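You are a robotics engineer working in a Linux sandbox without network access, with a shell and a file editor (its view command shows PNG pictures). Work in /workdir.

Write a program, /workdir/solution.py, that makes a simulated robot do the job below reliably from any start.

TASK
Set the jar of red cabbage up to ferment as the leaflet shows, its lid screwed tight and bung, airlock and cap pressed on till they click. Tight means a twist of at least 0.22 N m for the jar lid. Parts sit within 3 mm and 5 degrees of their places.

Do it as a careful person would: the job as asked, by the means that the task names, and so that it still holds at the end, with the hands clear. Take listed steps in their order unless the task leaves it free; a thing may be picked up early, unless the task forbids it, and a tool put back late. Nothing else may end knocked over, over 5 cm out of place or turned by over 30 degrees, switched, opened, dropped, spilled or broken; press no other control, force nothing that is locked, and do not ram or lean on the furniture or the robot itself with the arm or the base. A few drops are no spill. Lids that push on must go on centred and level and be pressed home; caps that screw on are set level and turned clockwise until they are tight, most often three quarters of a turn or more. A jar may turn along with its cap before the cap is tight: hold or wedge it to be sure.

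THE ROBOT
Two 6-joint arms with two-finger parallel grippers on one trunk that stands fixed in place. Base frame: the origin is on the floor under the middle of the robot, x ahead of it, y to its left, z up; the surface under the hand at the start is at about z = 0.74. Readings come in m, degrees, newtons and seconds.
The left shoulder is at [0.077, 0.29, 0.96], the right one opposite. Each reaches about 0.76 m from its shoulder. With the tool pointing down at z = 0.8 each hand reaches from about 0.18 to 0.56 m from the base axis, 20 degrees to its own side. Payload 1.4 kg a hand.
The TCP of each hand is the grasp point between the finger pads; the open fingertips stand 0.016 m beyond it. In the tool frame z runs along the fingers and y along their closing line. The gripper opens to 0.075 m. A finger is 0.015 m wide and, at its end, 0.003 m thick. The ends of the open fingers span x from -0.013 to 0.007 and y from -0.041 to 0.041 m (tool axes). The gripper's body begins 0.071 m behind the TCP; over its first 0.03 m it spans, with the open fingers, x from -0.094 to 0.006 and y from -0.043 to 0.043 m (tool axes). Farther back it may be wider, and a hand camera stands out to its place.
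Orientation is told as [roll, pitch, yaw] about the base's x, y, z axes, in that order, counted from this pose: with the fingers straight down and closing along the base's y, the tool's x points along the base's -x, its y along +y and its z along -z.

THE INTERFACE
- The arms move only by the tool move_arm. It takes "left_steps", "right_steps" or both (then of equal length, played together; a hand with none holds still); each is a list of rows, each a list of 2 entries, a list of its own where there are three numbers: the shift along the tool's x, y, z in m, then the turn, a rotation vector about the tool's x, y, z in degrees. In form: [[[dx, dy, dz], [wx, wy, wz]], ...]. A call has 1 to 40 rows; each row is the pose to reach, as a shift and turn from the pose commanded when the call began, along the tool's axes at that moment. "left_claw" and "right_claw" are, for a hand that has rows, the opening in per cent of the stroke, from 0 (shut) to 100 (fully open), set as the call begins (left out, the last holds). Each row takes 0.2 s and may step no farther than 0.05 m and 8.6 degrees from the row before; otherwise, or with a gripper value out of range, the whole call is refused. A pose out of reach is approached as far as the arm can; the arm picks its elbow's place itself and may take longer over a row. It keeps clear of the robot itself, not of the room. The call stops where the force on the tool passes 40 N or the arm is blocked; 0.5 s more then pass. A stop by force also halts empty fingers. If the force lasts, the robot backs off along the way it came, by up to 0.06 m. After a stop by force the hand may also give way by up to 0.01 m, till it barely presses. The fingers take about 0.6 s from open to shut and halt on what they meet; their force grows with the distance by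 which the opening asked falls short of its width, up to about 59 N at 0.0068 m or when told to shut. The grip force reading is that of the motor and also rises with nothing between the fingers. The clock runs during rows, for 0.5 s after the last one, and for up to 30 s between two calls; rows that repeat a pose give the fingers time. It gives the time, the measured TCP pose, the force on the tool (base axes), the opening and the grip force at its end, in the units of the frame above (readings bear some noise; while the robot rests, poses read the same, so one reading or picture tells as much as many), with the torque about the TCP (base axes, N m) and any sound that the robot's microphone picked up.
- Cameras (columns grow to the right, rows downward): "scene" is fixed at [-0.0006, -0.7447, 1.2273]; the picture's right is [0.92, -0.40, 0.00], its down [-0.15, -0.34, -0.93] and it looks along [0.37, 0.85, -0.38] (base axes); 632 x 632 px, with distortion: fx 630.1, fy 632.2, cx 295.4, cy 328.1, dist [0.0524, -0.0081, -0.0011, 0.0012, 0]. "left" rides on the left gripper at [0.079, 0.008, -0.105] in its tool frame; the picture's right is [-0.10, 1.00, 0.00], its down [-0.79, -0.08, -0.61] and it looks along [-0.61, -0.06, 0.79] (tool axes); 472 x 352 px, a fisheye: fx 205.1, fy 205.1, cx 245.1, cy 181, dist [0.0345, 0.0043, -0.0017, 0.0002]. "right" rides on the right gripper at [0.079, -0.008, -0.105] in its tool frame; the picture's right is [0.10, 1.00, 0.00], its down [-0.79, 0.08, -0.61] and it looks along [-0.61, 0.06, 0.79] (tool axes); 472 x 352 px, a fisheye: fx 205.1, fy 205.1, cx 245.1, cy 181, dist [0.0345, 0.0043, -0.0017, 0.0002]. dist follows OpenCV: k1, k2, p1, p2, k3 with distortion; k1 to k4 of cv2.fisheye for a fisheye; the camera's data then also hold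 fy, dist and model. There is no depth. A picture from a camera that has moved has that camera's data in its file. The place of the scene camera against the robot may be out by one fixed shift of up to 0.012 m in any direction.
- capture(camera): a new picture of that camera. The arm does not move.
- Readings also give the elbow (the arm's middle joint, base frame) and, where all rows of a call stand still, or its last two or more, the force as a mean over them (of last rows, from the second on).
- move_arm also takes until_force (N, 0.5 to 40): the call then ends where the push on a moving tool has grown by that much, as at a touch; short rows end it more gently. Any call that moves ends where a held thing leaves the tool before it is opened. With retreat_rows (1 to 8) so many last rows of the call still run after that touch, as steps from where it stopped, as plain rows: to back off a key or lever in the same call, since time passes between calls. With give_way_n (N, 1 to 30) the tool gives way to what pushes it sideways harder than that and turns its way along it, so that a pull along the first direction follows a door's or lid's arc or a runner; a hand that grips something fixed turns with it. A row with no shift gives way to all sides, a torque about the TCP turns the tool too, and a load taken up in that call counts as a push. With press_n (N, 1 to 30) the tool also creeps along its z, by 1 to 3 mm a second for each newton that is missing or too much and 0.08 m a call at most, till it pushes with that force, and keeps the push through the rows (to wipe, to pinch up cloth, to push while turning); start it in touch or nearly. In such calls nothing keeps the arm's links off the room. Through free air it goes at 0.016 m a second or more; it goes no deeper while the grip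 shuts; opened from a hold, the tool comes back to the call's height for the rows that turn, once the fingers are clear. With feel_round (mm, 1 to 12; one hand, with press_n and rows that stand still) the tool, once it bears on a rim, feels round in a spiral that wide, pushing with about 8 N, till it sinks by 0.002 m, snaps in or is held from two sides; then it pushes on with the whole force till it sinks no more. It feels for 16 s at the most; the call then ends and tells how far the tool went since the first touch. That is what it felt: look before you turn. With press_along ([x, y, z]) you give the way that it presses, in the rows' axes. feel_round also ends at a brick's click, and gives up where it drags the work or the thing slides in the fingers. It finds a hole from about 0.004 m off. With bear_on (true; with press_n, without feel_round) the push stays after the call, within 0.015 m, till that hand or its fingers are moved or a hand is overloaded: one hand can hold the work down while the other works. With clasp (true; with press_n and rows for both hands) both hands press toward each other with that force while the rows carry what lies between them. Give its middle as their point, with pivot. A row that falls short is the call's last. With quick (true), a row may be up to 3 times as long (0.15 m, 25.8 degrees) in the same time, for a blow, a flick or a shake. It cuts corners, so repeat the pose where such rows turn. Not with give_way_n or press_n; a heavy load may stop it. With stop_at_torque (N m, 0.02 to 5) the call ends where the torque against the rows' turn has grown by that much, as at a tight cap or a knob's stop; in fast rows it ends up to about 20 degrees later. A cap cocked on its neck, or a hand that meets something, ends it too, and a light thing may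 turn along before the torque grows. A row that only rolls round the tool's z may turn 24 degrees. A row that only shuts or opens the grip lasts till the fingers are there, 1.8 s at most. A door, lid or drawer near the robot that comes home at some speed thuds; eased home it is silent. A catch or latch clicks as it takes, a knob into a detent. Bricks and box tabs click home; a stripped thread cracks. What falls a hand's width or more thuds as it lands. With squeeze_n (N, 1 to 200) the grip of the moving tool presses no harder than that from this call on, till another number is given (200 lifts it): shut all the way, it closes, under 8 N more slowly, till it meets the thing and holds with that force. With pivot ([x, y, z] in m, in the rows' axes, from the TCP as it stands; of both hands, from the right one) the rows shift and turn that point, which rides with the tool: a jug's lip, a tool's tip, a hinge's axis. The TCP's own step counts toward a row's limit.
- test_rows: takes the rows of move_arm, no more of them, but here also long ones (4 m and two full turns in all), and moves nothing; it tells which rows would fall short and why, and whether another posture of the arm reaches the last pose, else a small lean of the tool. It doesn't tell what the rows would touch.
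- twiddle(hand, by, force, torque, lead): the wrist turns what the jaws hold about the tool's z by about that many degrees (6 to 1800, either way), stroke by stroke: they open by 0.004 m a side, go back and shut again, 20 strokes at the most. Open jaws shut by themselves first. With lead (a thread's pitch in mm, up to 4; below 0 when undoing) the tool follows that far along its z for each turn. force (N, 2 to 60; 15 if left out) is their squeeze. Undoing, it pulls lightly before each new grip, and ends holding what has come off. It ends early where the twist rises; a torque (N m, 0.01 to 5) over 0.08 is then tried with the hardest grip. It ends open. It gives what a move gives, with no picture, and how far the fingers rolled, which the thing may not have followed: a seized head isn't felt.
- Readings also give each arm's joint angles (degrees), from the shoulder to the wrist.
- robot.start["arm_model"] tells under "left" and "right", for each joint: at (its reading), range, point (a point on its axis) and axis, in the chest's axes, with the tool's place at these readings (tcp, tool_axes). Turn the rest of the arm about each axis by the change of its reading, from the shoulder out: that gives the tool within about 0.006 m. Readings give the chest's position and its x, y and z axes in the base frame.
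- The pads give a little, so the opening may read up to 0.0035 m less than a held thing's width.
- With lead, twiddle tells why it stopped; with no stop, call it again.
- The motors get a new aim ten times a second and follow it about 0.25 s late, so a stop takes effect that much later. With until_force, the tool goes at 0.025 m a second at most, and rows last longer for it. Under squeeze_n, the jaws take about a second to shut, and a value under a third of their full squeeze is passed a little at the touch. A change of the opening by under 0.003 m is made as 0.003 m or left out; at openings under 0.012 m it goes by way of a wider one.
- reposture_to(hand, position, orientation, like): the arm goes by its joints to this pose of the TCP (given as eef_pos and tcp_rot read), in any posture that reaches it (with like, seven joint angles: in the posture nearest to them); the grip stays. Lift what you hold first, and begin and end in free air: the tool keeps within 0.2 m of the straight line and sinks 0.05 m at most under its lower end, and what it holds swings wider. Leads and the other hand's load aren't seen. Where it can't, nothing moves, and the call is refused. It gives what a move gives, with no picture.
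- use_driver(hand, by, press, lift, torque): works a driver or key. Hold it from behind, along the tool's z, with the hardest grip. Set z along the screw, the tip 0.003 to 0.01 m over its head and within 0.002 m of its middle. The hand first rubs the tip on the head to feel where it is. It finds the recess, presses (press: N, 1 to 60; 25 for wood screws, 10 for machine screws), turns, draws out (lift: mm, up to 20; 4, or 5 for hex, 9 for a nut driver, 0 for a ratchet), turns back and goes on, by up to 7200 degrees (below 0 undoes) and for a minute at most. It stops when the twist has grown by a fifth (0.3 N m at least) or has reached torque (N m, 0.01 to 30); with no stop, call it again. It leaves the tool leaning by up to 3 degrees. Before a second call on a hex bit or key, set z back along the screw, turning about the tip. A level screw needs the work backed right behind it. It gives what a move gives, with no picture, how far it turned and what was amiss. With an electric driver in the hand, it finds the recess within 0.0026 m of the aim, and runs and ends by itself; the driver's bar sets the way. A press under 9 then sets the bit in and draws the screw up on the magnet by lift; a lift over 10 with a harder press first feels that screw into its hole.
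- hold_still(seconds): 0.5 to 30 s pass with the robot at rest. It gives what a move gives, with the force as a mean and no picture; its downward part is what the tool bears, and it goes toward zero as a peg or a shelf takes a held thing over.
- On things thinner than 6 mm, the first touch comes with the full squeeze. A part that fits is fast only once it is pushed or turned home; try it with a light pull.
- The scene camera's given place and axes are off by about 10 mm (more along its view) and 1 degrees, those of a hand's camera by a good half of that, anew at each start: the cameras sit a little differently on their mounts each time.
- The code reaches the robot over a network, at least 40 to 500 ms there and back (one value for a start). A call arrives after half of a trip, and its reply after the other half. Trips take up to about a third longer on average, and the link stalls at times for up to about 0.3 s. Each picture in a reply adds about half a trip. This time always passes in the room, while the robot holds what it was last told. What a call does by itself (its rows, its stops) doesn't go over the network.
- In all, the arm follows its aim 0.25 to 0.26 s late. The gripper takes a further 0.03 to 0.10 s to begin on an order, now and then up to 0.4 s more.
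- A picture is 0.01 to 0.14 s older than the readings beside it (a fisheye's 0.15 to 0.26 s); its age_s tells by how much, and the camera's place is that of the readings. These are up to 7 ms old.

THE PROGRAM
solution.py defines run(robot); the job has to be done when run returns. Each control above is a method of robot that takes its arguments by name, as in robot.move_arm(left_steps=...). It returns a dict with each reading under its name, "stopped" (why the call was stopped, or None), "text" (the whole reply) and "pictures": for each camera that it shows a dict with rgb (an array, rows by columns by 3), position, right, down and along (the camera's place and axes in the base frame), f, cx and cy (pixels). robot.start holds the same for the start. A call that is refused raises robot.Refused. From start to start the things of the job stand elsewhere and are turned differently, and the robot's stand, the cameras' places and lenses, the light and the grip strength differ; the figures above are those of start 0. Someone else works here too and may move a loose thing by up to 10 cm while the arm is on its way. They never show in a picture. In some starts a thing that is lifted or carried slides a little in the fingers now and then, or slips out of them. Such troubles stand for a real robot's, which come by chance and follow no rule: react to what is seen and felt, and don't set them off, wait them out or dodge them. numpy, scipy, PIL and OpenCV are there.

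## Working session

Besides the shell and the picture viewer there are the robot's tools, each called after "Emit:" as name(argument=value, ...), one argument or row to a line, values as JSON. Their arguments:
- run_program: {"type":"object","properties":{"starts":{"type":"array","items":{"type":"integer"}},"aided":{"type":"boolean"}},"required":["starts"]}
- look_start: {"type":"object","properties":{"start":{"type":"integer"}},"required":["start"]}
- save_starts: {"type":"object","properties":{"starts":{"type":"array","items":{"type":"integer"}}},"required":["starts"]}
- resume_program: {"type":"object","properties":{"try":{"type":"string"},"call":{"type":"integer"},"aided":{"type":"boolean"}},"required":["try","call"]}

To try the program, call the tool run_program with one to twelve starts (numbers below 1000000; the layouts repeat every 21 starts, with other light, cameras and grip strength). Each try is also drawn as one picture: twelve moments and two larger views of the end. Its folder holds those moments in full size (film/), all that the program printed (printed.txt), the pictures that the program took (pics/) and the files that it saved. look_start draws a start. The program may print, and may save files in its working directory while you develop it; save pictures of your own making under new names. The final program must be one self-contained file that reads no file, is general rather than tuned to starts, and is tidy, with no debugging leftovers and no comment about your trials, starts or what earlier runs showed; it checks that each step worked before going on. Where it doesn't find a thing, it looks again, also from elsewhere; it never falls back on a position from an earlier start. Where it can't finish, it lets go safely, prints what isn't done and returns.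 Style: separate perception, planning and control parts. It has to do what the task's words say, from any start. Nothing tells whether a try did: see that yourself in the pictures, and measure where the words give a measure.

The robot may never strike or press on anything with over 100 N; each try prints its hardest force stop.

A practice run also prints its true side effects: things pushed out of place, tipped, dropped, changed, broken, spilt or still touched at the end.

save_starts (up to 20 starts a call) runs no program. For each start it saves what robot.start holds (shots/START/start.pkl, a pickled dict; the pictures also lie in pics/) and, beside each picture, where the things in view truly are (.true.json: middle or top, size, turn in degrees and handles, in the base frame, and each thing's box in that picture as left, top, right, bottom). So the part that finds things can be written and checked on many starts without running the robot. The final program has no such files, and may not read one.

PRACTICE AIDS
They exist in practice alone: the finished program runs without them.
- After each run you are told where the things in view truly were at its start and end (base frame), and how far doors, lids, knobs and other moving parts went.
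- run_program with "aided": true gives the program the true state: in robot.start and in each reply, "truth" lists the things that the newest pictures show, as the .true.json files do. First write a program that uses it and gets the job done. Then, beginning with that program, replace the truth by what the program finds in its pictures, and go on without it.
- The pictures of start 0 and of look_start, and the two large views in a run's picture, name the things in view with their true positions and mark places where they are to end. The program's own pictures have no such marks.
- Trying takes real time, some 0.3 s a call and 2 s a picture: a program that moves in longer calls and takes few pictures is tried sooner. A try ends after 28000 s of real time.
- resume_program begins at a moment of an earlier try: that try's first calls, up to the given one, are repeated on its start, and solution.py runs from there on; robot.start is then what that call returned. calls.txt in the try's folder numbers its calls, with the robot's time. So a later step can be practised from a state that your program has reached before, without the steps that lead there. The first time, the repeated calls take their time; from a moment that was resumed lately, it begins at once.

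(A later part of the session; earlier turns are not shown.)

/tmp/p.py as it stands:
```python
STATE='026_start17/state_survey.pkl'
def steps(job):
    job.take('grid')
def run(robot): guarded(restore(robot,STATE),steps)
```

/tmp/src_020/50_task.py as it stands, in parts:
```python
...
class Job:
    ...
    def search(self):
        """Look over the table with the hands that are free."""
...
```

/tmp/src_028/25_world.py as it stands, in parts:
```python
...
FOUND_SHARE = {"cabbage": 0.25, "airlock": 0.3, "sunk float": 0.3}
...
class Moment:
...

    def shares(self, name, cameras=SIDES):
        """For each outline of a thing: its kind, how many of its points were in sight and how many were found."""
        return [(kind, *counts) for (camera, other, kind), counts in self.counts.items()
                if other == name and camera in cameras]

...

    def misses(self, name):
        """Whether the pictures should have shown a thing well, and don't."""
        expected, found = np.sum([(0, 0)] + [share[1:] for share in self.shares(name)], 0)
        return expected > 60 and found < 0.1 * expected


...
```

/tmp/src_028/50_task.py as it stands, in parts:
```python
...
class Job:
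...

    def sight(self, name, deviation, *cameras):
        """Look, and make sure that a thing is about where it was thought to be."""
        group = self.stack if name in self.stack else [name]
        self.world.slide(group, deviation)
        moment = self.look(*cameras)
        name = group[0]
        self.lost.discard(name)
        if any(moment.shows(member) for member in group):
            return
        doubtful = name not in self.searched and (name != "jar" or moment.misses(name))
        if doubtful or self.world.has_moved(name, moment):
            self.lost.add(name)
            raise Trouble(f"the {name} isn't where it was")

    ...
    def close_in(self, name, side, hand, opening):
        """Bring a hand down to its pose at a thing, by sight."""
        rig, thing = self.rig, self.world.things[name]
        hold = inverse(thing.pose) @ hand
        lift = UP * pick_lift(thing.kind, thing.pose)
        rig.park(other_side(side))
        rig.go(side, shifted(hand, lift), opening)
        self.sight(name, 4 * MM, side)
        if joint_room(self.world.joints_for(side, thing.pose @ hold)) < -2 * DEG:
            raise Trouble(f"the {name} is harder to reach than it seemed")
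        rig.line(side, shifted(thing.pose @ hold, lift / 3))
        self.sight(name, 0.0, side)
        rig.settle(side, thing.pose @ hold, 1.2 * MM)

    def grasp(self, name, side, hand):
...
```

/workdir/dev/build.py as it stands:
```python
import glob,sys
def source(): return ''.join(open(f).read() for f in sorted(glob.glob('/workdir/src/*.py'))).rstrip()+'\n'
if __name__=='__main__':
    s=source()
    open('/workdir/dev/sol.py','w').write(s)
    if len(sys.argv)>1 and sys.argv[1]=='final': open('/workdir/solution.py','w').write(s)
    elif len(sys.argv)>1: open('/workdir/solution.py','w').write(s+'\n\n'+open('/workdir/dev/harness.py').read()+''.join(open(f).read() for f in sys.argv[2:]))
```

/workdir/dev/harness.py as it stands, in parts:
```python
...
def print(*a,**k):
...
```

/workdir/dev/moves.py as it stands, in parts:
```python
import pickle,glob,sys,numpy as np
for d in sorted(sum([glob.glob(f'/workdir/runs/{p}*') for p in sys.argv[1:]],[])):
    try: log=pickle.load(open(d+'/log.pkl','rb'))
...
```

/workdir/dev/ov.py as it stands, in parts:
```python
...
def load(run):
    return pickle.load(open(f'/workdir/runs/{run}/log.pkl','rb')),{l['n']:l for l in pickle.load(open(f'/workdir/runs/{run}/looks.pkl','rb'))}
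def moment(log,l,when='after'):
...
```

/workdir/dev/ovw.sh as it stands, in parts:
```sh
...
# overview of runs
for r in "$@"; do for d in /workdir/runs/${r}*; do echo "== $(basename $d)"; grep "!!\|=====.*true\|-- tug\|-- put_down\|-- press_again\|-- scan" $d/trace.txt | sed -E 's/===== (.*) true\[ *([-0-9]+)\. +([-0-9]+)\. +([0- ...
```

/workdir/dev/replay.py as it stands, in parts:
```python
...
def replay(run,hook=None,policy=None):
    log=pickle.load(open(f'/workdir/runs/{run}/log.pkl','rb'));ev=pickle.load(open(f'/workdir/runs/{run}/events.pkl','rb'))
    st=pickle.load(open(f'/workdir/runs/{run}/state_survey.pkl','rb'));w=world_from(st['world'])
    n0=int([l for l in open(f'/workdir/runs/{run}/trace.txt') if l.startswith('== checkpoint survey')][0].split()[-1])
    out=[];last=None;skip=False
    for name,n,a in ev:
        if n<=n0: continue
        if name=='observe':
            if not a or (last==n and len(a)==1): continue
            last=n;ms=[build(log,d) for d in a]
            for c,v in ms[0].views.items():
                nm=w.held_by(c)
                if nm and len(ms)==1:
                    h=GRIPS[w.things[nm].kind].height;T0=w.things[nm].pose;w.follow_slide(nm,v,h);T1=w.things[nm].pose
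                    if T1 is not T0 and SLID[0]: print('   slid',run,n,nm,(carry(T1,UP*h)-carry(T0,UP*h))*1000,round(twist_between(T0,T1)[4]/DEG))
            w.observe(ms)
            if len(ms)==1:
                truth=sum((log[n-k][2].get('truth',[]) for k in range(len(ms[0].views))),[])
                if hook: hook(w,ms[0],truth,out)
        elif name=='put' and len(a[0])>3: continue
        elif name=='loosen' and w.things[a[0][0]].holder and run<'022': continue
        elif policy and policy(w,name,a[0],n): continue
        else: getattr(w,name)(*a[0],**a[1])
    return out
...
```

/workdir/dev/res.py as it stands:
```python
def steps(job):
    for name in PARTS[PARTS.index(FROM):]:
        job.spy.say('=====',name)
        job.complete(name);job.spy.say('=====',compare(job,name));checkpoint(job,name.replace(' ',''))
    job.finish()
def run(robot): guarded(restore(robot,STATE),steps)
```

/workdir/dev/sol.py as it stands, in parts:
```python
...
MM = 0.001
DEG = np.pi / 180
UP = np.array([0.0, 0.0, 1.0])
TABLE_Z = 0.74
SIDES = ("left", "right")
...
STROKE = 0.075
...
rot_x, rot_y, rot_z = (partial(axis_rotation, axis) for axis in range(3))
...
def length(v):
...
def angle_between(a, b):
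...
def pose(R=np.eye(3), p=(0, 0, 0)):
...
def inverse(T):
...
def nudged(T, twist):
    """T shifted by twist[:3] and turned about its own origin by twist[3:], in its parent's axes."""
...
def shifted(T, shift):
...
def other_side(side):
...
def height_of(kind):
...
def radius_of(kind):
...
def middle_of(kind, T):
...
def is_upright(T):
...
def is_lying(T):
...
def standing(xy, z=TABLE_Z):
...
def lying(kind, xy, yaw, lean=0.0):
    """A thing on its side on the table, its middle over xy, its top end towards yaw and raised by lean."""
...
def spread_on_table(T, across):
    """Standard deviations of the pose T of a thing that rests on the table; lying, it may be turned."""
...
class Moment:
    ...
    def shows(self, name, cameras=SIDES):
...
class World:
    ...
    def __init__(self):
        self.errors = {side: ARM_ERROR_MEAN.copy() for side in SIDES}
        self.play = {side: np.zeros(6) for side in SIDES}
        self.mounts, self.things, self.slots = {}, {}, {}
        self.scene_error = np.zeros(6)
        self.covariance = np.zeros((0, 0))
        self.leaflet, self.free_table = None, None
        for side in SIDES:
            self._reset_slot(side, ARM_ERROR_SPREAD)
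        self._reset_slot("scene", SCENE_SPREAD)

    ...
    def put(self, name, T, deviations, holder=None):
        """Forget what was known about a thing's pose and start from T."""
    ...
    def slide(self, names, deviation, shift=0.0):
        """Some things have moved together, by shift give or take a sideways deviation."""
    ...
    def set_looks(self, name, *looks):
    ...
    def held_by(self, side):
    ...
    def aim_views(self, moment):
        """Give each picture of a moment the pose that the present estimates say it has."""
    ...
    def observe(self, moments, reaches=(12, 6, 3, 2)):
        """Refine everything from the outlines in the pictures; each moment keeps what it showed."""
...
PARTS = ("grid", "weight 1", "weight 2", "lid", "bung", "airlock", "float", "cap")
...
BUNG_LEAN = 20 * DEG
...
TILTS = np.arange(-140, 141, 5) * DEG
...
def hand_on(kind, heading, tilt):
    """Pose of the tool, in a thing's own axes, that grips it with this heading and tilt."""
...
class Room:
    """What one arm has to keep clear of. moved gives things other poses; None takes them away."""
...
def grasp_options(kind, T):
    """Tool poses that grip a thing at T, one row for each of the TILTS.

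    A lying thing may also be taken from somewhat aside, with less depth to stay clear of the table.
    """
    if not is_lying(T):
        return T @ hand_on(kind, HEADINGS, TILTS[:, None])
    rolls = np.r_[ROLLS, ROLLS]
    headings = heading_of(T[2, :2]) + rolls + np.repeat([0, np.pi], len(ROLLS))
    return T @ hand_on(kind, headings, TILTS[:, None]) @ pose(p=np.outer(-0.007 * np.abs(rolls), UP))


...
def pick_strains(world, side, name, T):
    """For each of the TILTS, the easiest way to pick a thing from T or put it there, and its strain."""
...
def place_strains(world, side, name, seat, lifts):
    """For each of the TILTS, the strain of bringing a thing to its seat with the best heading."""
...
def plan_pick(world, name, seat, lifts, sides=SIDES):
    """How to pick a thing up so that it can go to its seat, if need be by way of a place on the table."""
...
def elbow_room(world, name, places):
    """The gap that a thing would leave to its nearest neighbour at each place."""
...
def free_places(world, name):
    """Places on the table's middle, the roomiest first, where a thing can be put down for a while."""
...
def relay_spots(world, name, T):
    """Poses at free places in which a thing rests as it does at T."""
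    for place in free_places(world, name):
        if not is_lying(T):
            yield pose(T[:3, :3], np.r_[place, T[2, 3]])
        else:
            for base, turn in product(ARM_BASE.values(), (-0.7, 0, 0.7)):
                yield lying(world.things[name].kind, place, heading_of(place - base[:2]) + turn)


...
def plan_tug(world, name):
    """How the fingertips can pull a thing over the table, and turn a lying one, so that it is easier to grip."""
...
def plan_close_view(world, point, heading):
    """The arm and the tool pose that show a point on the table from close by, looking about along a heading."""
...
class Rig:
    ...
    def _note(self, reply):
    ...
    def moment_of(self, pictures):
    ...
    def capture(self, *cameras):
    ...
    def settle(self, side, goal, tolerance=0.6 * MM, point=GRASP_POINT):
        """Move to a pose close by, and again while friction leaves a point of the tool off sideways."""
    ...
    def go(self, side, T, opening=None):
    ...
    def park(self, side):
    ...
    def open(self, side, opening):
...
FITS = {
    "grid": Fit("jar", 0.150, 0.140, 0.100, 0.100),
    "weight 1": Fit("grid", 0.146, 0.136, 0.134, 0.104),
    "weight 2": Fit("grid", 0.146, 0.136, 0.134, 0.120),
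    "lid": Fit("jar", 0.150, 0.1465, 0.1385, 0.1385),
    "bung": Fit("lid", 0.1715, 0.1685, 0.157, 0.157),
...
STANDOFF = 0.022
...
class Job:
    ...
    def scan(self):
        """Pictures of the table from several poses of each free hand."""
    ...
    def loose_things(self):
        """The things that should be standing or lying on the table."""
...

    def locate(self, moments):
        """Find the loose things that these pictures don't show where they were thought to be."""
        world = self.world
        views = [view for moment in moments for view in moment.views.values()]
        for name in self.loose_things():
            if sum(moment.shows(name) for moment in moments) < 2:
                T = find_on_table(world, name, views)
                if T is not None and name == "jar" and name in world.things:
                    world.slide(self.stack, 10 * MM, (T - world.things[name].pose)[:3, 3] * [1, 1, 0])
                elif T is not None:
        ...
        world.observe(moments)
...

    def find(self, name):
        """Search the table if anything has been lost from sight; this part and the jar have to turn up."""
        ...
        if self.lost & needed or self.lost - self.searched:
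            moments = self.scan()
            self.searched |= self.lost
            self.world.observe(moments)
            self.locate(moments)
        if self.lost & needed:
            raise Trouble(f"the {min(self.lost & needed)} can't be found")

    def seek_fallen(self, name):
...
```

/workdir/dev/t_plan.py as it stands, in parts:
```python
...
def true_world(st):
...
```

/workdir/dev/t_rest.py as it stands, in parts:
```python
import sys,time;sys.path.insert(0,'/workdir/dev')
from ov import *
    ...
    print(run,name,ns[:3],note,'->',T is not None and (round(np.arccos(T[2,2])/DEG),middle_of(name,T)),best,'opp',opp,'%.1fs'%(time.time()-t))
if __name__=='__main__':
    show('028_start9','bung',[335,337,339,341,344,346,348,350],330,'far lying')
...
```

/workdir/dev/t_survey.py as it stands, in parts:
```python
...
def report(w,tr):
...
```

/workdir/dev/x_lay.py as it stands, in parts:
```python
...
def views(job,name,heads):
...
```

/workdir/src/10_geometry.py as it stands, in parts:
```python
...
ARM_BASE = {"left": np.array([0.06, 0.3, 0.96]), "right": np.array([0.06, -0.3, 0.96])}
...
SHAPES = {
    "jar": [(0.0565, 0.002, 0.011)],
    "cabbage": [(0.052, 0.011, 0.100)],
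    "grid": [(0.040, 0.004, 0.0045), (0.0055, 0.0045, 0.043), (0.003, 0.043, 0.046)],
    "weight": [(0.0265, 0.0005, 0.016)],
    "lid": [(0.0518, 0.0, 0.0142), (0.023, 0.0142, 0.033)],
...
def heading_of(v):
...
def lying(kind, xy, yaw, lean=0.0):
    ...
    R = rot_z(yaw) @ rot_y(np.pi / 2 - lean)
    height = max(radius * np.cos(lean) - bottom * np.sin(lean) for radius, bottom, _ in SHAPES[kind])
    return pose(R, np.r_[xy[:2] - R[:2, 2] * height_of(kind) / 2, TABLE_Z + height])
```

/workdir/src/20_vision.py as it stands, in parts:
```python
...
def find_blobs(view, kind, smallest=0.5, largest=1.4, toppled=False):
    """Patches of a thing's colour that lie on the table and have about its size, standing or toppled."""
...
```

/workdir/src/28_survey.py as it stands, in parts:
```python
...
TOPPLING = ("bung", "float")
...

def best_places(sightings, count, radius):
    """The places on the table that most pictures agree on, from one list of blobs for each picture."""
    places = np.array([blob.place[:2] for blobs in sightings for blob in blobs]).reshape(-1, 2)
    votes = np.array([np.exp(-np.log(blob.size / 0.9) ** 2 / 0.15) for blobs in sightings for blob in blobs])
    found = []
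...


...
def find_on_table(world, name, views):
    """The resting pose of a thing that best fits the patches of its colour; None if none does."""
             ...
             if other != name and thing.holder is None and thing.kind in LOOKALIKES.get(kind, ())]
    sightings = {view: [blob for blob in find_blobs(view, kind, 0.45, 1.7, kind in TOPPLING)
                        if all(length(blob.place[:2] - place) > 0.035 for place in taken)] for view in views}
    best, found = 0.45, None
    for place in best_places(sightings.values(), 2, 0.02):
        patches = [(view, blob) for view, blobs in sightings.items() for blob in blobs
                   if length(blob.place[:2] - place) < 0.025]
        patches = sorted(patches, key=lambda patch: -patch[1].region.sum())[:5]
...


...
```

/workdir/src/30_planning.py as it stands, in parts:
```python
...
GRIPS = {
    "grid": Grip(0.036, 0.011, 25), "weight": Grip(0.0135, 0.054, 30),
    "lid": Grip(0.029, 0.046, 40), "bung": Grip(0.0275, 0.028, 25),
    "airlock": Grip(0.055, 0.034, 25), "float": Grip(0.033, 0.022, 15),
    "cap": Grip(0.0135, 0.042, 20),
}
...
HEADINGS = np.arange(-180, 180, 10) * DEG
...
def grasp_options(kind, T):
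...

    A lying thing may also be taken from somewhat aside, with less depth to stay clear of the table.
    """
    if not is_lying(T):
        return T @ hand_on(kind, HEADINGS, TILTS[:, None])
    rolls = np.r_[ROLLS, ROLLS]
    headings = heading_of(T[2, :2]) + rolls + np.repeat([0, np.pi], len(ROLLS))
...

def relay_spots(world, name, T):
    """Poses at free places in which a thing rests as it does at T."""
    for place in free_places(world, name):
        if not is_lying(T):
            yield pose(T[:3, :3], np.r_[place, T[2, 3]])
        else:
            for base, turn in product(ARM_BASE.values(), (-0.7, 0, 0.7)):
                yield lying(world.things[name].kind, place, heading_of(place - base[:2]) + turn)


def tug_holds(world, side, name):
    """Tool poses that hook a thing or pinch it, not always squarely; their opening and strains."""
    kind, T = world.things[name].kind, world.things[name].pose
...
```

```bash
cd /workdir; python3 - <<'E'
p='src/28_survey.py';s=open(p).read()
s=s.replace("for place in best_places(sightings.values(), 2, 0.02):","for place in best_places(sightings.values(), 2, 0.03):").replace("if length(blob.place[:2] - place) < 0.025]","if length(blob.place[:2] - place) < 0.03]")
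open(p,'w').write(s)
p='src/50_task.py';s=open(p).read()
a=s.index('    def locate(self, moments):');b=s.index('    def find(self, name):')
s=s[:a]+'''    def inspect(self, name):
        """Pictures of a thing on the table from close by and from several sides."""
        rig, thing, moments = self.rig, self.world.things[name], []
        for heading in np.array([-70, 0, 70]) * DEG:
            if plan := plan_close_view(self.world, middle_of(thing.kind, thing.pose), heading):
                side, hand = plan
                with suppress(Trouble):
                    rig.park(other_side(side))
                    rig.go(side, hand, STROKE)
                    moments.append(rig.capture(side))
                    self.world.aim_views(moments[-1])
        return moments

    def relocate(self, name, moments):
        """Put a loose thing where the pictures show it, if they do; returns whether they did."""
        world = self.world
        T = find_on_table(world, name, [view for moment in moments for view in moment.views.values()])
        if T is not None and name == "jar" and name in world.things:
            world.slide(self.stack, 10 * MM, (T - world.things[name].pose)[:3, 3] * [1, 1, 0])
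        elif T is not None:
            world.put(name, T, spread_on_table(T, 10))
        return T is not None

    def locate(self, moments):
        """Find the loose things that are lost, or that these pictures don't show where they were thought to be."""
        for name in self.loose_things():
            toppled = name in TOPPLING and name in self.lost
            if toppled or sum(moment.shows(name) for moment in moments) < 2:
                if self.relocate(name, moments) and name in TOPPLING:
                    moments = moments + self.inspect(name)
                    self.relocate(name, moments)
        self.world.observe(moments)
        self.lost = {name for name in self.loose_things() if not any(moment.shows(name) for moment in moments)}

'''+s[b:]
s=s.replace('''        world = self.world
        T = find_on_table(world, name, [view for moment in self.scan() for view in moment.views.values()])
        if T is not None:
            self.stack.remove(name)
            world.put(name, T, spread_on_table(T, 10))
            world.set_looks(name, world.things[name].kind)
            raise''','''        moments = self.scan()
        self.world.observe(moments)
        if self.relocate(name, moments):
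            self.stack.remove(name)
            self.lost.add(name)
            self.world.set_looks(name, self.world.things[name].kind)
            raise''')
open(p,'w').write(s)
p='src/30_planning.py';s=open(p).read()
s=s.replace('''    for side in SIDES:
        room = Room(world, side, STROKE)
        room.margin = 0.012''','''    for side in (side for side in SIDES if world.held_by(side) is None):
        room = Room(world, side, STROKE)
        room.margin = 0.012''')
s=s.replace('''    return T @ hand_on(kind, headings, TILTS[:, None]) @ pose(p=np.outer(-0.007 * np.abs(rolls), UP))''','''    short = max(0.014 - radius_of(kind), 0) + 0.007 * np.abs(rolls)
    return T @ hand_on(kind, headings, TILTS[:, None]) @ pose(p=np.outer(-short, UP))''')
s=s.replace('''    """Poses at free places in which a thing rests as it does at T."""
    for place in free_places(world, name):
        if not is_lying(T):
            yield pose(T[:3, :3], np.r_[place, T[2, 3]])''','''    """Poses at free places for a thing that now rests at T: upright if it is so, else lying."""
    for place in free_places(world, name):
        if is_upright(T):
            yield standing(place)''')
open(p,'w').write(s)
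E
python3 dev/build.py; python3 dev/t_rest.py | sed 's/np.float64//g' | cut -c1-170
cat > dev/t_sv.py <<'E'
import sys,time,glob;sys.path.insert(0,'/workdir/dev')
from ov import *
from t_survey import report
import sol
class R:
    def __init__(s,st): s.start=st
def survey(d):
    log=pickle.load(open(d+'/log.pkl','rb'));job=Job(R(log[0][2]));rig=job.rig;ms=[]
    end=int([l for l in open(d+'/trace.txt') if 'checkpoint survey' in l][0].split()[-1])
    for n,kw,r in log[1:end+1]:
        if n=='capture': ms.append(rig.moment_of({kw['camera']:r['pictures'][kw['camera']]}))
        else: rig._note(r)
    job.scan=lambda:ms;job.inspect=lambda n:print('inspect',n) or []
    job.survey();return job,log
if __name__=='__main__':
    for d in sorted(sum([glob.glob(f'/workdir/runs/{p}*') for p in sys.argv[1:]],[])):
        try: job,log=survey(d)
        except IndexError: continue
        print(d[-10:],job.lost,[n for n,t in job.world.things.items() if not is_upright(t.pose)],end='');report(job.world,log[0][2]['truth'])
E
python3 dev/t_sv.py 028 025 022 020 2>&1 | sed -E 's/ gauge.*(airlock\[)/ \1/'
```

```text
028_start9 bung [335, 337, 339] far lying -> (90, array([ 0.34, -0.2 ,  0.75])) {90: ((0.886), 84, 5), 70: ((0.84), 84, 5), 180: ((0.791), -90, 5), 0: ((0.8), 0, 5)} opp 
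028_start9 bung [330, 353, 355] close lying -> (90, array([ 0.34, -0.21,  0.75])) {70: ((0.892), 96, 3), 90: ((0.964), 84, 3), 180: ((0.722), -90, 3), 0: ((0.766), 0, 3)}
028_start9 bung [369, 371, 373] far leaning -> (70, array([ 0.36, -0.23,  0.75])) {90: ((0.834), 36, 5), 70: ((0.853), 36, 5), 180: ((0.745), -90, 5), 0: ((0.754), 0, 5)}
028_start9 bung [364, 391, 393] close leaning -> (70, array([ 0.36, -0.24,  0.75])) {0: ((0.662), 0, 3), 70: ((0.952), 36, 3), 90: ((0.878), 0, 3), 180: ((0.696), -90, 3)
028_start9 float [335, 337, 339] far upright -> (0, array([ 0.4 , -0.09,  0.76])) {90: ((0.656), -120, 5), 180: ((0.889), -90, 5), 0: ((0.911), 0, 5)} opp [(0.54)] 0.2s
028_start9 float [330, 353, 355] close upright -> (0, array([ 0.4 , -0.1 ,  0.76])) {90: ((0.595), 156, 2), 180: ((0.927), -90, 2), 0: ((0.997), 0, 2)} opp [(0.566)] 0.1s
029_start0 float [20, 24, 26] lying -> (90, array([ 0.54, -0.23,  0.75])) {180: ((0.446), -90, 3), 90: ((0.937), -108, 3), 0: ((0.483), 0, 3)} opp [(0.901)] 0.1s
029_start0 float [26, 30, 32] lying -> (90, array([ 0.54, -0.23,  0.75])) {180: ((0.386), -90, 3), 0: ((0.424), 0, 3), 90: ((0.898), -108, 3)} opp [(0.88)] 0.1s
029_start0 float [30, 32, 34] lying -> (90, array([ 0.54, -0.23,  0.75])) {180: ((0.428), -90, 3), 90: ((0.866), -108, 3), 0: ((0.468), 0, 3)} opp [(0.844)] 0.1s
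029_start0 float [32, 34, 36] lying -> False {} opp False 0.0s
029_start0 float [26, 30] lying -> (90, array([ 0.54, -0.23,  0.75])) {180: ((0.361), -90, 2), 0: ((0.397), 0, 2), 90: ((0.904), -108, 2)} opp [(0.886)] 0.1s
029_start0 float [24, 30, 34] lying -> (90, array([ 0.54, -0.23,  0.75])) {180: ((0.418), -90, 3), 0: ((0.46), 0, 3), 90: ((0.881), -108, 3)} opp [(0.85)] 0.1s
029_start0 bung [53, 55, 57] lying -> (90, array([ 0.51, -0.38,  0.75])) {180: ((0.68), -90, 3), 0: ((0.683), 0, 3), 70: ((0.835), 180, 3), 90: ((0.887), 180, 3)} opp [(0
029_start0 bung [53, 55] lying -> (90, array([ 0.51, -0.38,  0.75])) {70: ((0.86), 180, 2), 0: ((0.685), 0, 2), 180: ((0.701), -90, 2), 90: ((0.886), 180, 2)} opp [(0.8)]
020_start1 set() ['airlock'] airlock[ 0.3 -1.3] ayaw 0
020_start2 set() ['airlock'] airlock[1.  1.5] ayaw 360
020_start3 set() ['airlock'] airlock[ 1.6 -1.8] ayaw 359
020_start4 set() ['airlock'] airlock[ 1.8 -3.7] ayaw 360
22_start12 set() ['airlock'] airlock[ 1.6 -0.1] ayaw 359
22_start13 set() ['airlock'] airlock[ 0.4 -0.6] ayaw 1
022_start3 set() ['airlock'] airlock[ 1.4 -1.4] ayaw 359
022_start5 set() ['airlock'] airlock[ 1.4 -1.4] ayaw 1
25_start13 set() ['airlock'] airlock[ 0.3 -0.6] ayaw 0
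25_start17 set() ['airlock'] airlock[-0.1 -0.8] ayaw 360
025_start5 set() ['airlock'] airlock[ 1.5 -1.4] ayaw 1
025_start6 set() ['airlock'] airlock[-0.2  0.1] ayaw 359
025_start7 set() ['airlock'] airlock[ 2.3 -0.5] ayaw 360
025_start8 set() ['airlock'] airlock[ 0.2 -0.6] ayaw 0
028_start0 set() ['airlock'] airlock[ 1.  -1.5] ayaw 359
28_start10 set() ['airlock'] airlock[ 0.5 -3.6] ayaw 1
28_start11 set() ['airlock'] airlock[-0.2 -1.7] ayaw 359
28_start13 set() ['airlock'] airlock[ 0.3 -0.5] ayaw 1
28_start14 set() ['airlock'] airlock[0.4 0.3] ayaw 1
028_start9 set() ['airlock'] airlock[ 0.6 -1.2] ayaw 0
```

```bash
cd /workdir; cat > /tmp/a.py <<'E'
import glob,re,collections
st=collections.defaultdict(list)
for d in sorted(glob.glob('runs/02[0-8]*')):
    L=open(d+'/trace.txt').read().split('\n')
    for i,l in enumerate(L):
        m=re.match(r'-- grasp (.*) (left|right)',l)
        if not m or 'press_again' in L[i-1]: continue
        nm=m.group(1).replace('weight ','w');k=0
        for x in L[i+1:i+14]:
            if x.startswith(('--','!!')) and 'has_moved' not in x: break
            if 'squeeze' in x: break
            if x.startswith('   seen'):
                mm=re.search(r'\.%s:(\d+)/(\d+)'%nm,x);st[nm.rstrip('12'),k].append(round(int(mm.group(1))/int(mm.group(2)),2) if mm else -1);k+=1
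for k in sorted(st): print(k,sorted(st[k])[:14],len(st[k]))
E
python3 /tmp/a.py
```

```text
Traceback (most recent call last):
  File "/tmp/a.py", line 4, in <module>
    L=open(d+'/trace.txt').read().split('\n')
      ~~~~^^^^^^^^^^^^^^^^
FileNotFoundError: [Errno 2] No such file or directory: 'runs/023_start17/trace.txt'
```

```bash
cd /workdir; sed -i "s#glob.glob('runs/02\[0-8\]\*')#glob.glob('runs/02[0-25-8]*')#" /tmp/a.py; python3 /tmp/a.py
```

```text
('airlock', 0) [0.68, 0.73, 0.77, 0.78, 0.78, 0.8, 0.82, 0.82, 0.83, 0.84, 0.84, 0.84, 0.9, 0.9] 19
('airlock', 1) [0.13, 0.55, 0.57, 0.62, 0.68, 0.7, 0.71, 0.73, 0.73, 0.73, 0.76, 0.76, 0.78, 0.87] 19
('bung', 0) [0.0, 0.0, 0.22, 0.42, 0.88, 0.98, 0.99, 0.99, 0.99, 0.99, 1.0, 1.0, 1.0, 1.0] 19
('bung', 1) [0.16, 0.44, 0.88, 0.91, 0.98, 0.99, 0.99, 0.99, 0.99, 0.99, 1.0, 1.0, 1.0, 1.0] 17
('cap', 0) [0.71, 0.82, 0.99, 0.99, 1.0, 1.0, 1.0, 1.0, 1.0, 1.0, 1.0, 1.0, 1.0, 1.0] 14
('cap', 1) [0.43, 0.49, 0.5, 0.5, 0.5, 0.51, 0.52, 0.53, 0.54, 0.55, 0.61, 0.63, 1.0, 1.0] 14
('float', 0) [0.46, 0.78, 0.79, 0.86, 0.95, 0.98, 0.98, 0.99, 0.99, 1.0, 1.0, 1.0, 1.0, 1.0] 14
('float', 1) [0.53, 0.54, 0.71, 0.74, 0.77, 0.77, 0.79, 0.84, 0.84, 0.84, 0.88, 0.89, 0.97, 0.98] 14
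('grid', 0) [0.02, 0.73, 0.74, 0.84, 0.85, 0.89, 0.9, 0.91, 0.91, 0.93, 0.93, 0.94, 0.95, 0.96] 23
('grid', 1) [0.64, 0.67, 0.68, 0.69, 0.72, 0.75, 0.77, 0.79, 0.79, 0.8, 0.81, 0.82, 0.83, 0.83] 22
('lid', 0) [0.8, 0.9, 0.91, 0.92, 0.93, 0.93, 0.94, 0.94, 0.95, 0.95, 0.95, 0.96, 0.97, 0.97] 18
('lid', 1) [0.58, 0.61, 0.66, 0.75, 0.79, 0.83, 0.83, 0.86, 0.87, 0.91, 0.92, 0.94, 0.94, 0.96] 18
('w', 0) [0.0, 0.61, 0.7, 0.89, 0.9, 0.9, 0.9, 0.92, 0.92, 0.92, 0.92, 0.92, 0.92, 0.92] 40
('w', 1) [0.51, 0.61, 0.64, 0.69, 0.81, 0.81, 0.85, 0.87, 0.89, 0.89, 0.9, 0.9, 0.91, 0.91] 39
```

```bash
cd /workdir; grep -n "shows(\|shares(\|\.seen\|doubt(" src/*.py | cut -c1-170; python3 - <<'E'
p='src/25_world.py';s=open(p).read()
a=s.index('    def shares(self');b=s.index('    def misses(self')
s=s[:a]+'''    def shares(self, name):
        """For each outline of a thing: its kind, how many of its points were in sight and how many were found."""
        return [(kind, *counts) for (_, other, kind), counts in self.counts.items() if other == name]

    def shows(self, name, share=0.45):
        """Whether some picture shows this share of a thing's outline; less is asked of what is seen through glass."""
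        return any(found >= max(15, FOUND_SHARE.get(kind, share) * expected)
                   for kind, expected, found in self.shares(name))

'''+s[b:]
open(p,'w').write(s)
p='src/50_task.py';s=open(p).read()
s=s.replace("def sight(self, name, deviation, *cameras):","def sight(self, name, deviation, *cameras, share=0.45):").replace("if any(moment.shows(member) for member in group):","if any(moment.shows(member, share) for member in group):")
s=s.replace('''        self.sight(name, 4 * MM, side)
        if joint_room''','''        self.sight(name, 4 * MM, side, share=0.7 if name in TOPPLING else 0.45)
        if joint_room''').replace('''        self.sight(name, 0.0, side)
        rig.settle(side, thing.pose @ hold''','''        self.sight(name, 0.0, side, share=0.3)
        rig.settle(side, thing.pose @ hold''')
open(p,'w').write(s)
p='src/28_survey.py';s=open(p).read()
s=s.replace('''def best_places(sightings, count, radius):
    """The places on the table that most pictures agree on, from one list of blobs for each picture."""''','''def best_places(sightings, count, radius, size_slack=0.39):
    """The places on the table that most pictures agree on, from one list of blobs for each picture."""''').replace("np.exp(-np.log(blob.size / 0.9) ** 2 / 0.15)","np.exp(-(np.log(blob.size / 0.9) / size_slack) ** 2)").replace("best_places(sightings.values(), 2, 0.03)","best_places(sightings.values(), 2, 0.03, 0.65)").replace("find_blobs(view, kind, 0.45, 1.7, kind","find_blobs(view, kind, 0.35, 1.7, kind")
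open(p,'w').write(s)
E
python3 dev/build.py; python3 dev/t_rest.py | sed 's/np.float64//g' | cut -c1-100;  python3 dev/t_sv.py 028 025 2>&1 | sed -E 's/ gauge.*(airlock\[)/ \1/'; python3 dev/t_plan.py
```

```text
src/25_world.py:42:        self.seen, self.counts = {}, {}
src/25_world.py:44:    def shares(self, name, cameras=SIDES):
src/25_world.py:49:    def shows(self, name, cameras=SIDES):
src/25_world.py:51:                   for kind, expected, found in self.shares(name, cameras))
src/25_world.py:55:        expected, found = np.sum([(0, 0)] + [share[1:] for share in self.shares(name)], 0)
src/25_world.py:130:    def doubt(self, name):
src/25_world.py:250:                moment.seen[camera, name] = sightings
src/50_task.py:115:            if toppled or sum(moment.shows(name) for moment in moments) < 2:
src/50_task.py:120:        self.lost = {name for name in self.loose_things() if not any(moment.shows(name) for moment in moments)}
src/50_task.py:161:        if any(moment.shows(member) for member in group):
src/50_task.py:481:        seen = self.look().shows(name)
src/50_task.py:496:        if name in self.stack and name not in self.fastened and not self.look().shows(name):
028_start9 bung [335, 337, 339] far lying -> (90, array([ 0.34, -0.2 ,  0.75])) {90: ((0.892), 84, 5
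028_start9 bung [330, 353, 355] close lying -> (90, array([ 0.34, -0.21,  0.75])) {70: ((0.891), 96,
028_start9 bung [369, 371, 373] far leaning -> (70, array([ 0.36, -0.23,  0.75])) {90: ((0.83), 36, 
028_start9 bung [364, 391, 393] close leaning -> (70, array([ 0.36, -0.24,  0.75])) {0: ((0.663), 0,
028_start9 float [335, 337, 339] far upright -> (0, array([ 0.4 , -0.09,  0.76])) {90: ((0.657), -12
028_start9 float [330, 353, 355] close upright -> (0, array([ 0.4 , -0.1 ,  0.76])) {90: ((0.595), 1
029_start0 float [20, 24, 26] lying -> (90, array([ 0.54, -0.23,  0.75])) {180: ((0.446), -90, 3), 9
029_start0 float [26, 30, 32] lying -> (90, array([ 0.54, -0.23,  0.75])) {180: ((0.386), -90, 3), 0
029_start0 float [30, 32, 34] lying -> (90, array([ 0.54, -0.23,  0.75])) {180: ((0.428), -90, 3), 0
029_start0 float [32, 34, 36] lying -> (90, array([ 0.54, -0.23,  0.75])) {180: ((0.45), -90, 3), 90
029_start0 float [26, 30] lying -> (90, array([ 0.54, -0.23,  0.75])) {180: ((0.361), -90, 2), 0: ((
029_start0 float [24, 30, 34] lying -> (90, array([ 0.54, -0.23,  0.75])) {180: ((0.418), -90, 3), 0
029_start0 bung [53, 55, 57] lying -> (90, array([ 0.51, -0.38,  0.75])) {180: ((0.679), -90, 3), 0:
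029_start0 bung [53, 55] lying -> (90, array([ 0.51, -0.38,  0.75])) {70: ((0.862), 180, 2), 0: ((0.
25_start13 set() ['airlock'] airlock[ 0.3 -0.6] ayaw 0
25_start17 set() ['airlock'] airlock[-0.1 -0.8] ayaw 360
025_start5 set() ['airlock'] airlock[ 1.5 -1.4] ayaw 1
025_start6 set() ['airlock'] airlock[-0.2  0.1] ayaw 359
025_start7 set() ['airlock'] airlock[ 2.3 -0.5] ayaw 360
025_start8 set() ['airlock'] airlock[ 0.2 -0.6] ayaw 0
028_start0 set() ['airlock'] airlock[ 1.  -1.5] ayaw 359
28_start10 set() ['airlock'] airlock[ 0.5 -3.6] ayaw 1
28_start11 set() ['airlock'] airlock[-0.2 -1.7] ayaw 359
28_start13 set() ['airlock'] airlock[ 0.3 -0.5] ayaw 1
28_start14 set() ['airlock'] airlock[0.4 0.3] ayaw 1
028_start9 set() ['airlock'] airlock[ 0.6 -1.2] ayaw 0
0 gri l30|wei l25|wei l25|lid l30|bun r45|air l90|flo l40|cap l35 1.5s
1 gri l30|wei r50|wei l25|lid l50|bun l25|air r60|flo l55|cap l35 1.3s
2 gri l45|wei l40|wei l40|lid l45|bun l45|air l95|flo l55|cap l50 1.4s
3 gri l45|wei l45|wei l45|lid l45|bun l45|air r100|flo l55|cap l50 1.4s
4 gri l50|wei l45|wei l45|lid l50|bun r50|air r100 roll10|flo r55|cap r50 1.3s
5 gri l35|wei l30|wei l30|lid l35|bun r50|air DRAG (array([-0.05,  0.03,  0.  ,  0.  ,  0.  ,  0.7 ]), 'right', 39, 6)|air r120 RELAY roll10|flo l45|cap l40 5.5s
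6 gri l55|wei r25|wei r50|lid l55|bun r20|air r80|flo r45|cap r30 1.3s
7 gri l35|wei l25|wei l30|lid l30|bun l30|air r100|flo l45|cap l40 1.3s
8 gri l45|wei r40|wei l45|lid l50|bun r30|air l95|flo r25|cap r15 1.6s
9 gri l40|wei l35|wei l35|lid l40|bun l40|air l90|flo l50|cap l45 1.4s
10 gri l40|wei r35|wei l35|lid l40|bun r35|air r90|flo r55|cap r50 1.2s
11 gri l30|wei l25|wei l25|lid l30|bun l30|air l90|flo l40|cap l45 1.4s
12 gri l30|wei l30|wei l35|lid l30|bun l30|air r140 RELAY roll-24|flo l50|cap l35 3.7s
13 gri l15|wei DRAG (array([-0.09,  0.01,  0.  ,  0.  ,  0.  ,  0.  ]), 'left', 57, 52)|wei l45|wei r30|lid l50|bun r20|air l40|flo l25|cap r30 2.8s
14 gri l40|wei l40|wei l35|lid l40|bun l35|air r100|flo l50|cap l45 1.1s
15 gri l20|wei l15|wei l20|lid l20|bun l35|air l40|flo l30|cap l25 1.3s
16 gri l40|wei l45|wei l40|lid l40|bun l40|air r95|flo l50|cap l45 1.2s
17 gri DRAG (array([-0.08,  0.04,  0.  ,  0.  ,  0.  ,  0.  ]), 'left', 63, -63)|gri l50|wei l40|wei l35|lid l55|bun l10|air l40|flo l25|cap l20 2.3s
18 gri l25|wei l20|wei l20|lid l25|bun r45|air l40|flo l35|cap l30 1.3s
19 gri l25|wei l20|wei l35|lid l25|bun l25|air r55|flo l45|cap l35 1.3s
20 gri l20|wei l50|wei l35 RELAY|lid l35|bun l15|air r75 roll10|flo r35|cap l25 2.5s
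```

```bash
cd /workdir; cat > dev/t_top.py <<'E'
import sys,time;sys.path.insert(0,'/workdir/dev')
from t_plan import *
rng=np.random.default_rng(int(sys.argv[1]))
for st in map(int,sys.argv[2:]):
    w=true_world(st);out=[];t0=time.time()
    for n in PARTS:
        f=FITS[n];J=w.things['jar'].pose
        if n in TOPPLING:
            T0=w.things[n].pose
            for k in range(4):
                for _ in range(50):
                    pl=T0[:2,3]+rng.uniform(-.06,.06,2)
                    if elbow_room(w,n,pl)>0: break
                yaw=rng.uniform(-np.pi,np.pi)
                w.things[n].pose=lying(n,pl,yaw,BUNG_LEAN*(k==2 and n=='bung')) if k<3 else pose(rot_x(np.pi),np.r_[pl,TABLE_Z+height_of(n)])
                s='%s%s:'%(n[0],'U' if k==3 else '%.0f'%(yaw/DEG))
                for _ in range(5):
                    p=plan_pick(w,n,shifted(J,UP*f.lowest),np.linspace(0,f.entry+STANDOFF-f.lowest,3))
                    if p is None:
                        d=plan_tug(w,n)
                        if d is None: s+='NONE';break
                        s+='T';w.things[n].pose=nudged(d.hand,d.twist)@inverse(d.hand)@w.things[n].pose;continue
                    s+='%s%.0f'%(p.side[0],angle_between(p.hand[:3,2],-w.things[n].pose[:3,2])/DEG)
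                    if p.relay is None: break
                    s+='R';w.things[n].pose=p.relay
                else: s+='LOOP'
                out.append(s)
        w.things[n].pose=shifted(J,UP*f.rest)
    print(st,' '.join(out),'%.0fs'%(time.time()-t0),flush=True)
E
python3 dev/t_top.py 0 0 1 2 3 4 5 6 7 8 9 10 > /tmp/o1 & python3 dev/t_top.py 1 11 12 13 14 15 16 17 18 19 20 > /tmp/o2; wait; cat /tmp/o1 /tmp/o2
```

```text
0 b-165:r50 b149:l45 b16:r85 bU:NONE f83:r90 f15:l60 f-170:l120Rl60 fU:NONE 5s
1 b179:l85 b54:r90 b-131:l45 bU:NONE f156:l50 f-64:r90 f-39:r100 fU:NONE 2s
2 b103:r60 b-159:l90 b-18:r55 bU:NONE f-147:l90 f62:r95 f-49:r90 fU:NONE 2s
3 b-0:r100 b178:l50 b93:r90 bU:NONE f76:r70 f82:r90 f-175:l105 fU:NONE 2s
4 b140:r60 b-96:r80 b-21:r90 bU:NONE f93:r100 f-156:r50Rl90 f-56:r100 fU:NONE 5s
5 b140:r85Rr90 b-76:r90 b111:r55 bU:NONE f165:l60 f34:r95 f-34:r95 fU:NONE 4s
6 b-176:r45 b55:r85 b160:r25 bU:NONE f-4:l135Rl100 f-69:Tl135Rl100 f137:l50Rl85 fU:NONE 12s
7 b137:r75 b165:l45 b130:l30 bU:NONE f-38:r105 f28:r135Rl60 f8:r110 fU:NONE 5s
8 b172:r60 b-112:l90 b28:l90 bU:NONE f-116:l60 f81:r75 f134:r90 fU:NONE 3s
9 b-154:l90 b48:r90 b63:r90 bU:NONE f-147:l60 f111:r90 f-114:l95 fU:NONE 3s
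10 b-157:r40 b101:r90 b136:r35 bU:NONE f15:r95 f-180:r50 f116:r95 fU:NONE 2s
11 b-128:l45 b-28:l135Rl85 b18:l85 bU:NONE f-71:l60 f-35:l90 f90:r100 fU:NONE 4s
12 b-122:l60 b100:r90 b-166:l25 bU:NONE f33:r95 f3:r95 f-127:r90Rr60 fU:NONE 4s
13 b-111:r60 b130:r75 b-81:r35 bU:NONE f-103:r60 f167:r115Rr60 f142:NONE fU:NONE 6s
14 b118:l60 b-92:l90 b119:l35 bU:NONE f69:r110 f-178:l55 f-142:l60 fU:NONE 2s
15 b132:l55Rl60 b-57:Tl110Rl80 b179:l35 bU:NONE f71:r110 f-28:l95 f31:l90 fU:NONE 10s
16 b-140:l45 b-67:l95 b170:l45 bU:NONE f68:r105 f-4:r100 f2:r100 fU:NONE 2s
17 b167:r95 b125:r95 b-112:l85 bU:NONE f45:r100 f-69:l90 f-108:l60 fU:NONE 3s
18 b-43:Tr95Rr60 b-2:r130Rr90 b89:r115Rr90 bU:NONE f180:l45 f38:r100 f-170:l45 fU:NONE 11s
19 b22:r95 b38:l60 b37:l40 bU:NONE f14:r90 f40:r95 f63:r60 fU:NONE 3s
20 b-128:r45 b-132:r45 b-111:r30 bU:NONE f62:r135Rr90 f-172:r45 f-146:r45 fU:NONE 5s
```

```bash
cd /workdir; python3 - <<'E'
p='src/30_planning.py';s=open(p).read()
s=s.replace('''    A lying thing may also be taken from somewhat aside, with less depth to stay clear of the table.
    """
    if not is_lying(T):
        return T @ hand_on(kind, HEADINGS, TILTS[:, None])
''','''    One that is upside down is taken near its middle. A lying one may also be taken from somewhat aside,
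    with less depth to stay clear of the table.
    """
    if not is_lying(T):
        lower = 0 if is_upright(T) else GRIPS[kind].height - 0.6 * height_of(kind)
        return T @ shifted(hand_on(kind, HEADINGS, TILTS[:, None]), -lower * UP)
''')
open(p,'w').write(s)
E
python3 dev/build.py; sed -i 's/for k in range(4):/for k in eval(os.environ.get("K","range(4)")):/; s/^import sys,time/import os,sys,time/' dev/t_top.py; K='[3]' python3 dev/t_top.py 0 0 1 2 3 4 5 6 7 8 9 10 > /tmp/o1 & K='[3]' python3 dev/t_top.py 1 11 12 13 14 15 16 17 18 19 20 > /tmp/o2; wait; cat /tmp/o1 /tmp/o2
```

```text
0 bU:NONE fU:NONE 6s
1 bU:NONE fU:NONE 6s
2 bU:NONE fU:NONE 7s
3 bU:NONE fU:NONE 4s
4 bU:NONE fU:NONE 7s
5 bU:NONE fU:NONE 6s
6 bU:NONE fU:NONE 6s
7 bU:NONE fU:NONE 7s
8 bU:NONE fU:NONE 6s
9 bU:NONE fU:NONE 6s
10 bU:NONE fU:NONE 6s
11 bU:NONE fU:NONE 6s
12 bU:NONE fU:NONE 6s
13 bU:NONE fU:NONE 6s
14 bU:NONE fU:NONE 7s
15 bU:NONE fU:NONE 6s
16 bU:NONE fU:NONE 6s
17 bU:NONE fU:NONE 6s
18 bU:NONE fU:NONE 6s
19 bU:NONE fU:NONE 6s
20 bU:NONE fU:NONE 6s
```

```bash
cd /workdir; cat > /tmp/a.py <<'E'
import sys,time;sys.path.insert(0,'/workdir/dev')
from t_plan import *
w=true_world(0);n='bung';f=FITS[n];J=w.things['jar'].pose
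w.things[n].pose=pose(rot_x(np.pi),np.r_[w.things[n].pose[:2,3],TABLE_Z+0.03])
def rg(s): 
    t=np.round(TILTS[np.isfinite(s)]/DEG).astype(int);return ' '.join('%d..%d'%(g[0],g[-1]) for g in np.split(t,np.flatnonzero(np.diff(t)>5)+1) if len(g))
for s in SIDES: print('pick',s,rg(pick_strains(w,s,n,w.things[n].pose)[1]),'| place',rg(place_strains(w,s,n,shifted(J,UP*f.lowest),[0,0.03])))
for pl in free_places(w,n)[:3]:
  for yaw in range(-180,180,45):
    print(pl,yaw,[rg(pick_strains(w,s,n,lying(n,pl,yaw*DEG))[1]) for s in SIDES])
E
python3 /tmp/a.py
```

```text
pick left  | place -65..-10 20..95
pick right -140..-130 | place -65..-45 40..100
[ 0.5 -0.4] -180 ['', '-100..-40']
[ 0.5 -0.4] -135 ['', '-120..-40 55..100']
[ 0.5 -0.4] -90 ['', '-125..-55 60..140']
[ 0.5 -0.4] -45 ['', '80..140']
[ 0.5 -0.4] 0 ['', '85..140']
[ 0.5 -0.4] 45 ['', '-125..-85 60..140']
[ 0.5 -0.4] 90 ['', '-125..-40 55..130']
[ 0.5 -0.4] 135 ['', '-110..-40']
[ 0.43 -0.4 ] -180 ['', '-115..-40']
[ 0.43 -0.4 ] -135 ['', '-125..-40 55..110']
[ 0.43 -0.4 ] -90 ['', '-125..-55 55..140']
[ 0.43 -0.4 ] -45 ['', '65..140']
[ 0.43 -0.4 ] 0 ['', '70..140']
[ 0.43 -0.4 ] 45 ['', '-125..-75 55..140']
[ 0.43 -0.4 ] 90 ['', '-125..-40 55..130']
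[ 0.43 -0.4 ] 135 ['', '-120..-40']
[ 0.54 -0.34] -180 ['', '-90..-40']
[ 0.54 -0.34] -135 ['', '-110..-40 60..80']
[ 0.54 -0.34] -90 ['', '-125..-45 60..140']
[ 0.54 -0.34] -45 ['', '80..140']
[ 0.54 -0.34] 0 ['', '95..140']
[ 0.54 -0.34] 45 ['', '75..140']
[ 0.54 -0.34] 90 ['', '-125..-40 55..140']
[ 0.54 -0.34] 135 ['', '-105..-40']
```

```bash
cd /workdir; python3 - <<'E'
p='src/30_planning.py';s=open(p).read()
a=s.index('def relay_spots');b=s.index('def tug_holds')
s=s[:a]+'''def relay_spots(world, name, T):
    """Poses at free places for a thing that now rests at T. One that is upside down is let fall onto its side."""
    turns, lean = ((-0.7, 0, 0.7), 0.0) if is_lying(T) else ((-2, 2, np.pi), -20 * DEG)
    for place in free_places(world, name):
        if is_upright(T):
            yield standing(place)
        else:
            for base, turn in product(ARM_BASE.values(), turns):
                yield lying(world.things[name].kind, place, heading_of(place - base[:2]) + turn, lean)


'''+s[b:]
open(p,'w').write(s)
p='src/10_geometry.py';s=open(p).read()
s=s.replace("height = max(radius * np.cos(lean) - bottom * np.sin(lean) for radius, bottom, _ in SHAPES[kind])","height = max(radius * np.cos(lean) - z * np.sin(lean) for radius, *ends in SHAPES[kind] for z in ends)")
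open(p,'w').write(s)
p='src/50_task.py';s=open(p).read()
s=s.replace('''        rig.settle(side, thing.pose @ hold, 1.2 * MM)
''','''        self.searched.discard(name)
        rig.settle(side, thing.pose @ hold, 1.2 * MM)
''')
open(p,'w').write(s)
E
python3 dev/build.py; sed -i "s/s+='R';w.things\[n\].pose=p.relay/s+='R';w.things[n].pose=lying(n,middle_of(n,p.relay),heading_of(p.relay[:2,2]))/" dev/t_top.py; K='[3]' python3 dev/t_top.py 0 0 1 2 3 4 5 6 7 8 9 10 > /tmp/o1 & K='[3]' python3 dev/t_top.py 1 11 12 13 14 15 16 17 18 19 20 > /tmp/o2; wait; cat /tmp/o1 /tmp/o2
```

```text
0 bU:r140Rr85 fU:r130Rr60 7s
1 bU:r140Rr85 fU:r140Rr90 8s
2 bU:l135Rl60 fU:l140Rl60 9s
3 bU:l140Rl90 fU:NONE 5s
4 bU:l135Rl90 fU:r140Rr60 8s
5 bU:r140Rr90 fU:l140Rl60 8s
6 bU:r135Rr60 fU:l140Rl90 8s
7 bU:l140Rl60 fU:r140Rr90 8s
8 bU:l140Rl90 fU:l140Rl90 8s
9 bU:l140Rl60 fU:l140Rl60 8s
10 bU:l135Rl85 fU:r140Rr60 8s
11 bU:l140Rl60 fU:r140Rr90 8s
12 bU:r135Rr60 fU:r140Rr60 7s
13 bU:r135Rr60 fU:l140Rl60 8s
14 bU:r135Rr90 fU:l140Rl90 8s
15 bU:l135Rl80 fU:r140Rr90 8s
16 bU:l140Rl60 fU:r140Rr90 8s
17 bU:r140Rr90 fU:r140Rr65 7s
18 bU:l130Rl60 fU:r140Rr60 8s
19 bU:r140Rr60 fU:r140Rr60 7s
20 bU:l140Rl60 fU:r140Rr60 8s
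```

```bash
cd /workdir; echo "FROM='bung';STATE='028_start9/state_lid.pkl'" > /tmp/p.py; python3 dev/build.py dev /tmp/p.py dev/res.py
```

```text
(no output)
```

Emit:
resume_program(
  try="028_start9",
  call=329,
  aided=true,
)

```text
start 9: the program ran to its end; ended at 1114 s after 340 calls; force stops 0; side effects: none; picture: runs/030_start9/film.png
truly, at the start (base frame, m): pickling jar middle [0.569, 0.064, 0.815], turned 143.0 degrees; pressing grid middle [0.414, 0.333, 0.763], turned 146.0 degrees; pickle weight middle [0.591, 0.337, 0.748], turned 180.0 degrees; pickle weight middle [0.38, 0.166, 0.748], turned -98.0 degrees; airlock float middle [0.394, -0.093, 0.758], turned 2.0 degrees; jar lid middle [0.469, 0.47, 0.756], turned -2.0 degrees; rubber bung middle [0.341, -0.142, 0.755], turned 169.0 degrees; airlock middle [0.437, 0.015, 0.757], turned -108.0 degrees; airlock cap middle [0.326, -0.025, 0.748], turned 152.0 degrees; airlock stand middle [0.525, -0.08, 0.752], turned -90.0 degrees
truly, at the end (base frame, m): pickling jar middle [0.569, 0.064, 0.815], turned 144.0 degrees; pressing grid middle [0.57, 0.063, 0.863], turned 116.0 degrees; pickle weight middle [0.569, 0.063, 0.868], turned 129.0 degrees; pickle weight middle [0.57, 0.064, 0.852], turned -68.0 degrees; airlock float middle [0.57, 0.063, 0.956], turned 46.0 degrees; jar lid middle [0.569, 0.064, 0.895], turned -44.0 degrees; rubber bung middle [0.569, 0.064, 0.912], turned 141.0 degrees; airlock middle [0.569, 0.064, 0.945], turned 140.0 degrees; airlock cap middle [0.569, 0.064, 0.98], turned 176.0 degrees
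Fitting the bung: the bung isn't where it was.
```

Emit:
resume_program(
  try="028_start9",
  call=362,
  aided=true,
)

```text
start 9: the program ran to its end; ended at 1101 s after 315 calls; force stops 0; side effects: none; picture: runs/031_start9/film.png
truly, at the start (base frame, m): pickling jar middle [0.569, 0.064, 0.815], turned 143.0 degrees; pressing grid middle [0.414, 0.333, 0.763], turned 146.0 degrees; pickle weight middle [0.591, 0.337, 0.748], turned 180.0 degrees; pickle weight middle [0.38, 0.166, 0.748], turned -98.0 degrees; airlock float middle [0.394, -0.093, 0.758], turned 2.0 degrees; jar lid middle [0.469, 0.47, 0.756], turned -2.0 degrees; rubber bung middle [0.341, -0.142, 0.755], turned 169.0 degrees; airlock middle [0.437, 0.015, 0.757], turned -108.0 degrees; airlock cap middle [0.326, -0.025, 0.748], turned 152.0 degrees; airlock stand middle [0.525, -0.08, 0.752], turned -90.0 degrees
truly, at the end (base frame, m): pickling jar middle [0.569, 0.064, 0.815], turned 144.0 degrees; pressing grid middle [0.57, 0.063, 0.863], turned 116.0 degrees; pickle weight middle [0.569, 0.063, 0.868], turned 129.0 degrees; pickle weight middle [0.57, 0.064, 0.852], turned -68.0 degrees; airlock float middle [0.568, 0.064, 0.956], turned 46.0 degrees; jar lid middle [0.569, 0.064, 0.895], turned -44.0 degrees; rubber bung middle [0.569, 0.064, 0.912], turned -99.0 degrees; airlock middle [0.569, 0.064, 0.945], turned 154.0 degrees; airlock cap middle [0.569, 0.064, 0.98], turned 176.0 degrees
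Fitting the bung: the bung isn't where it was.
```

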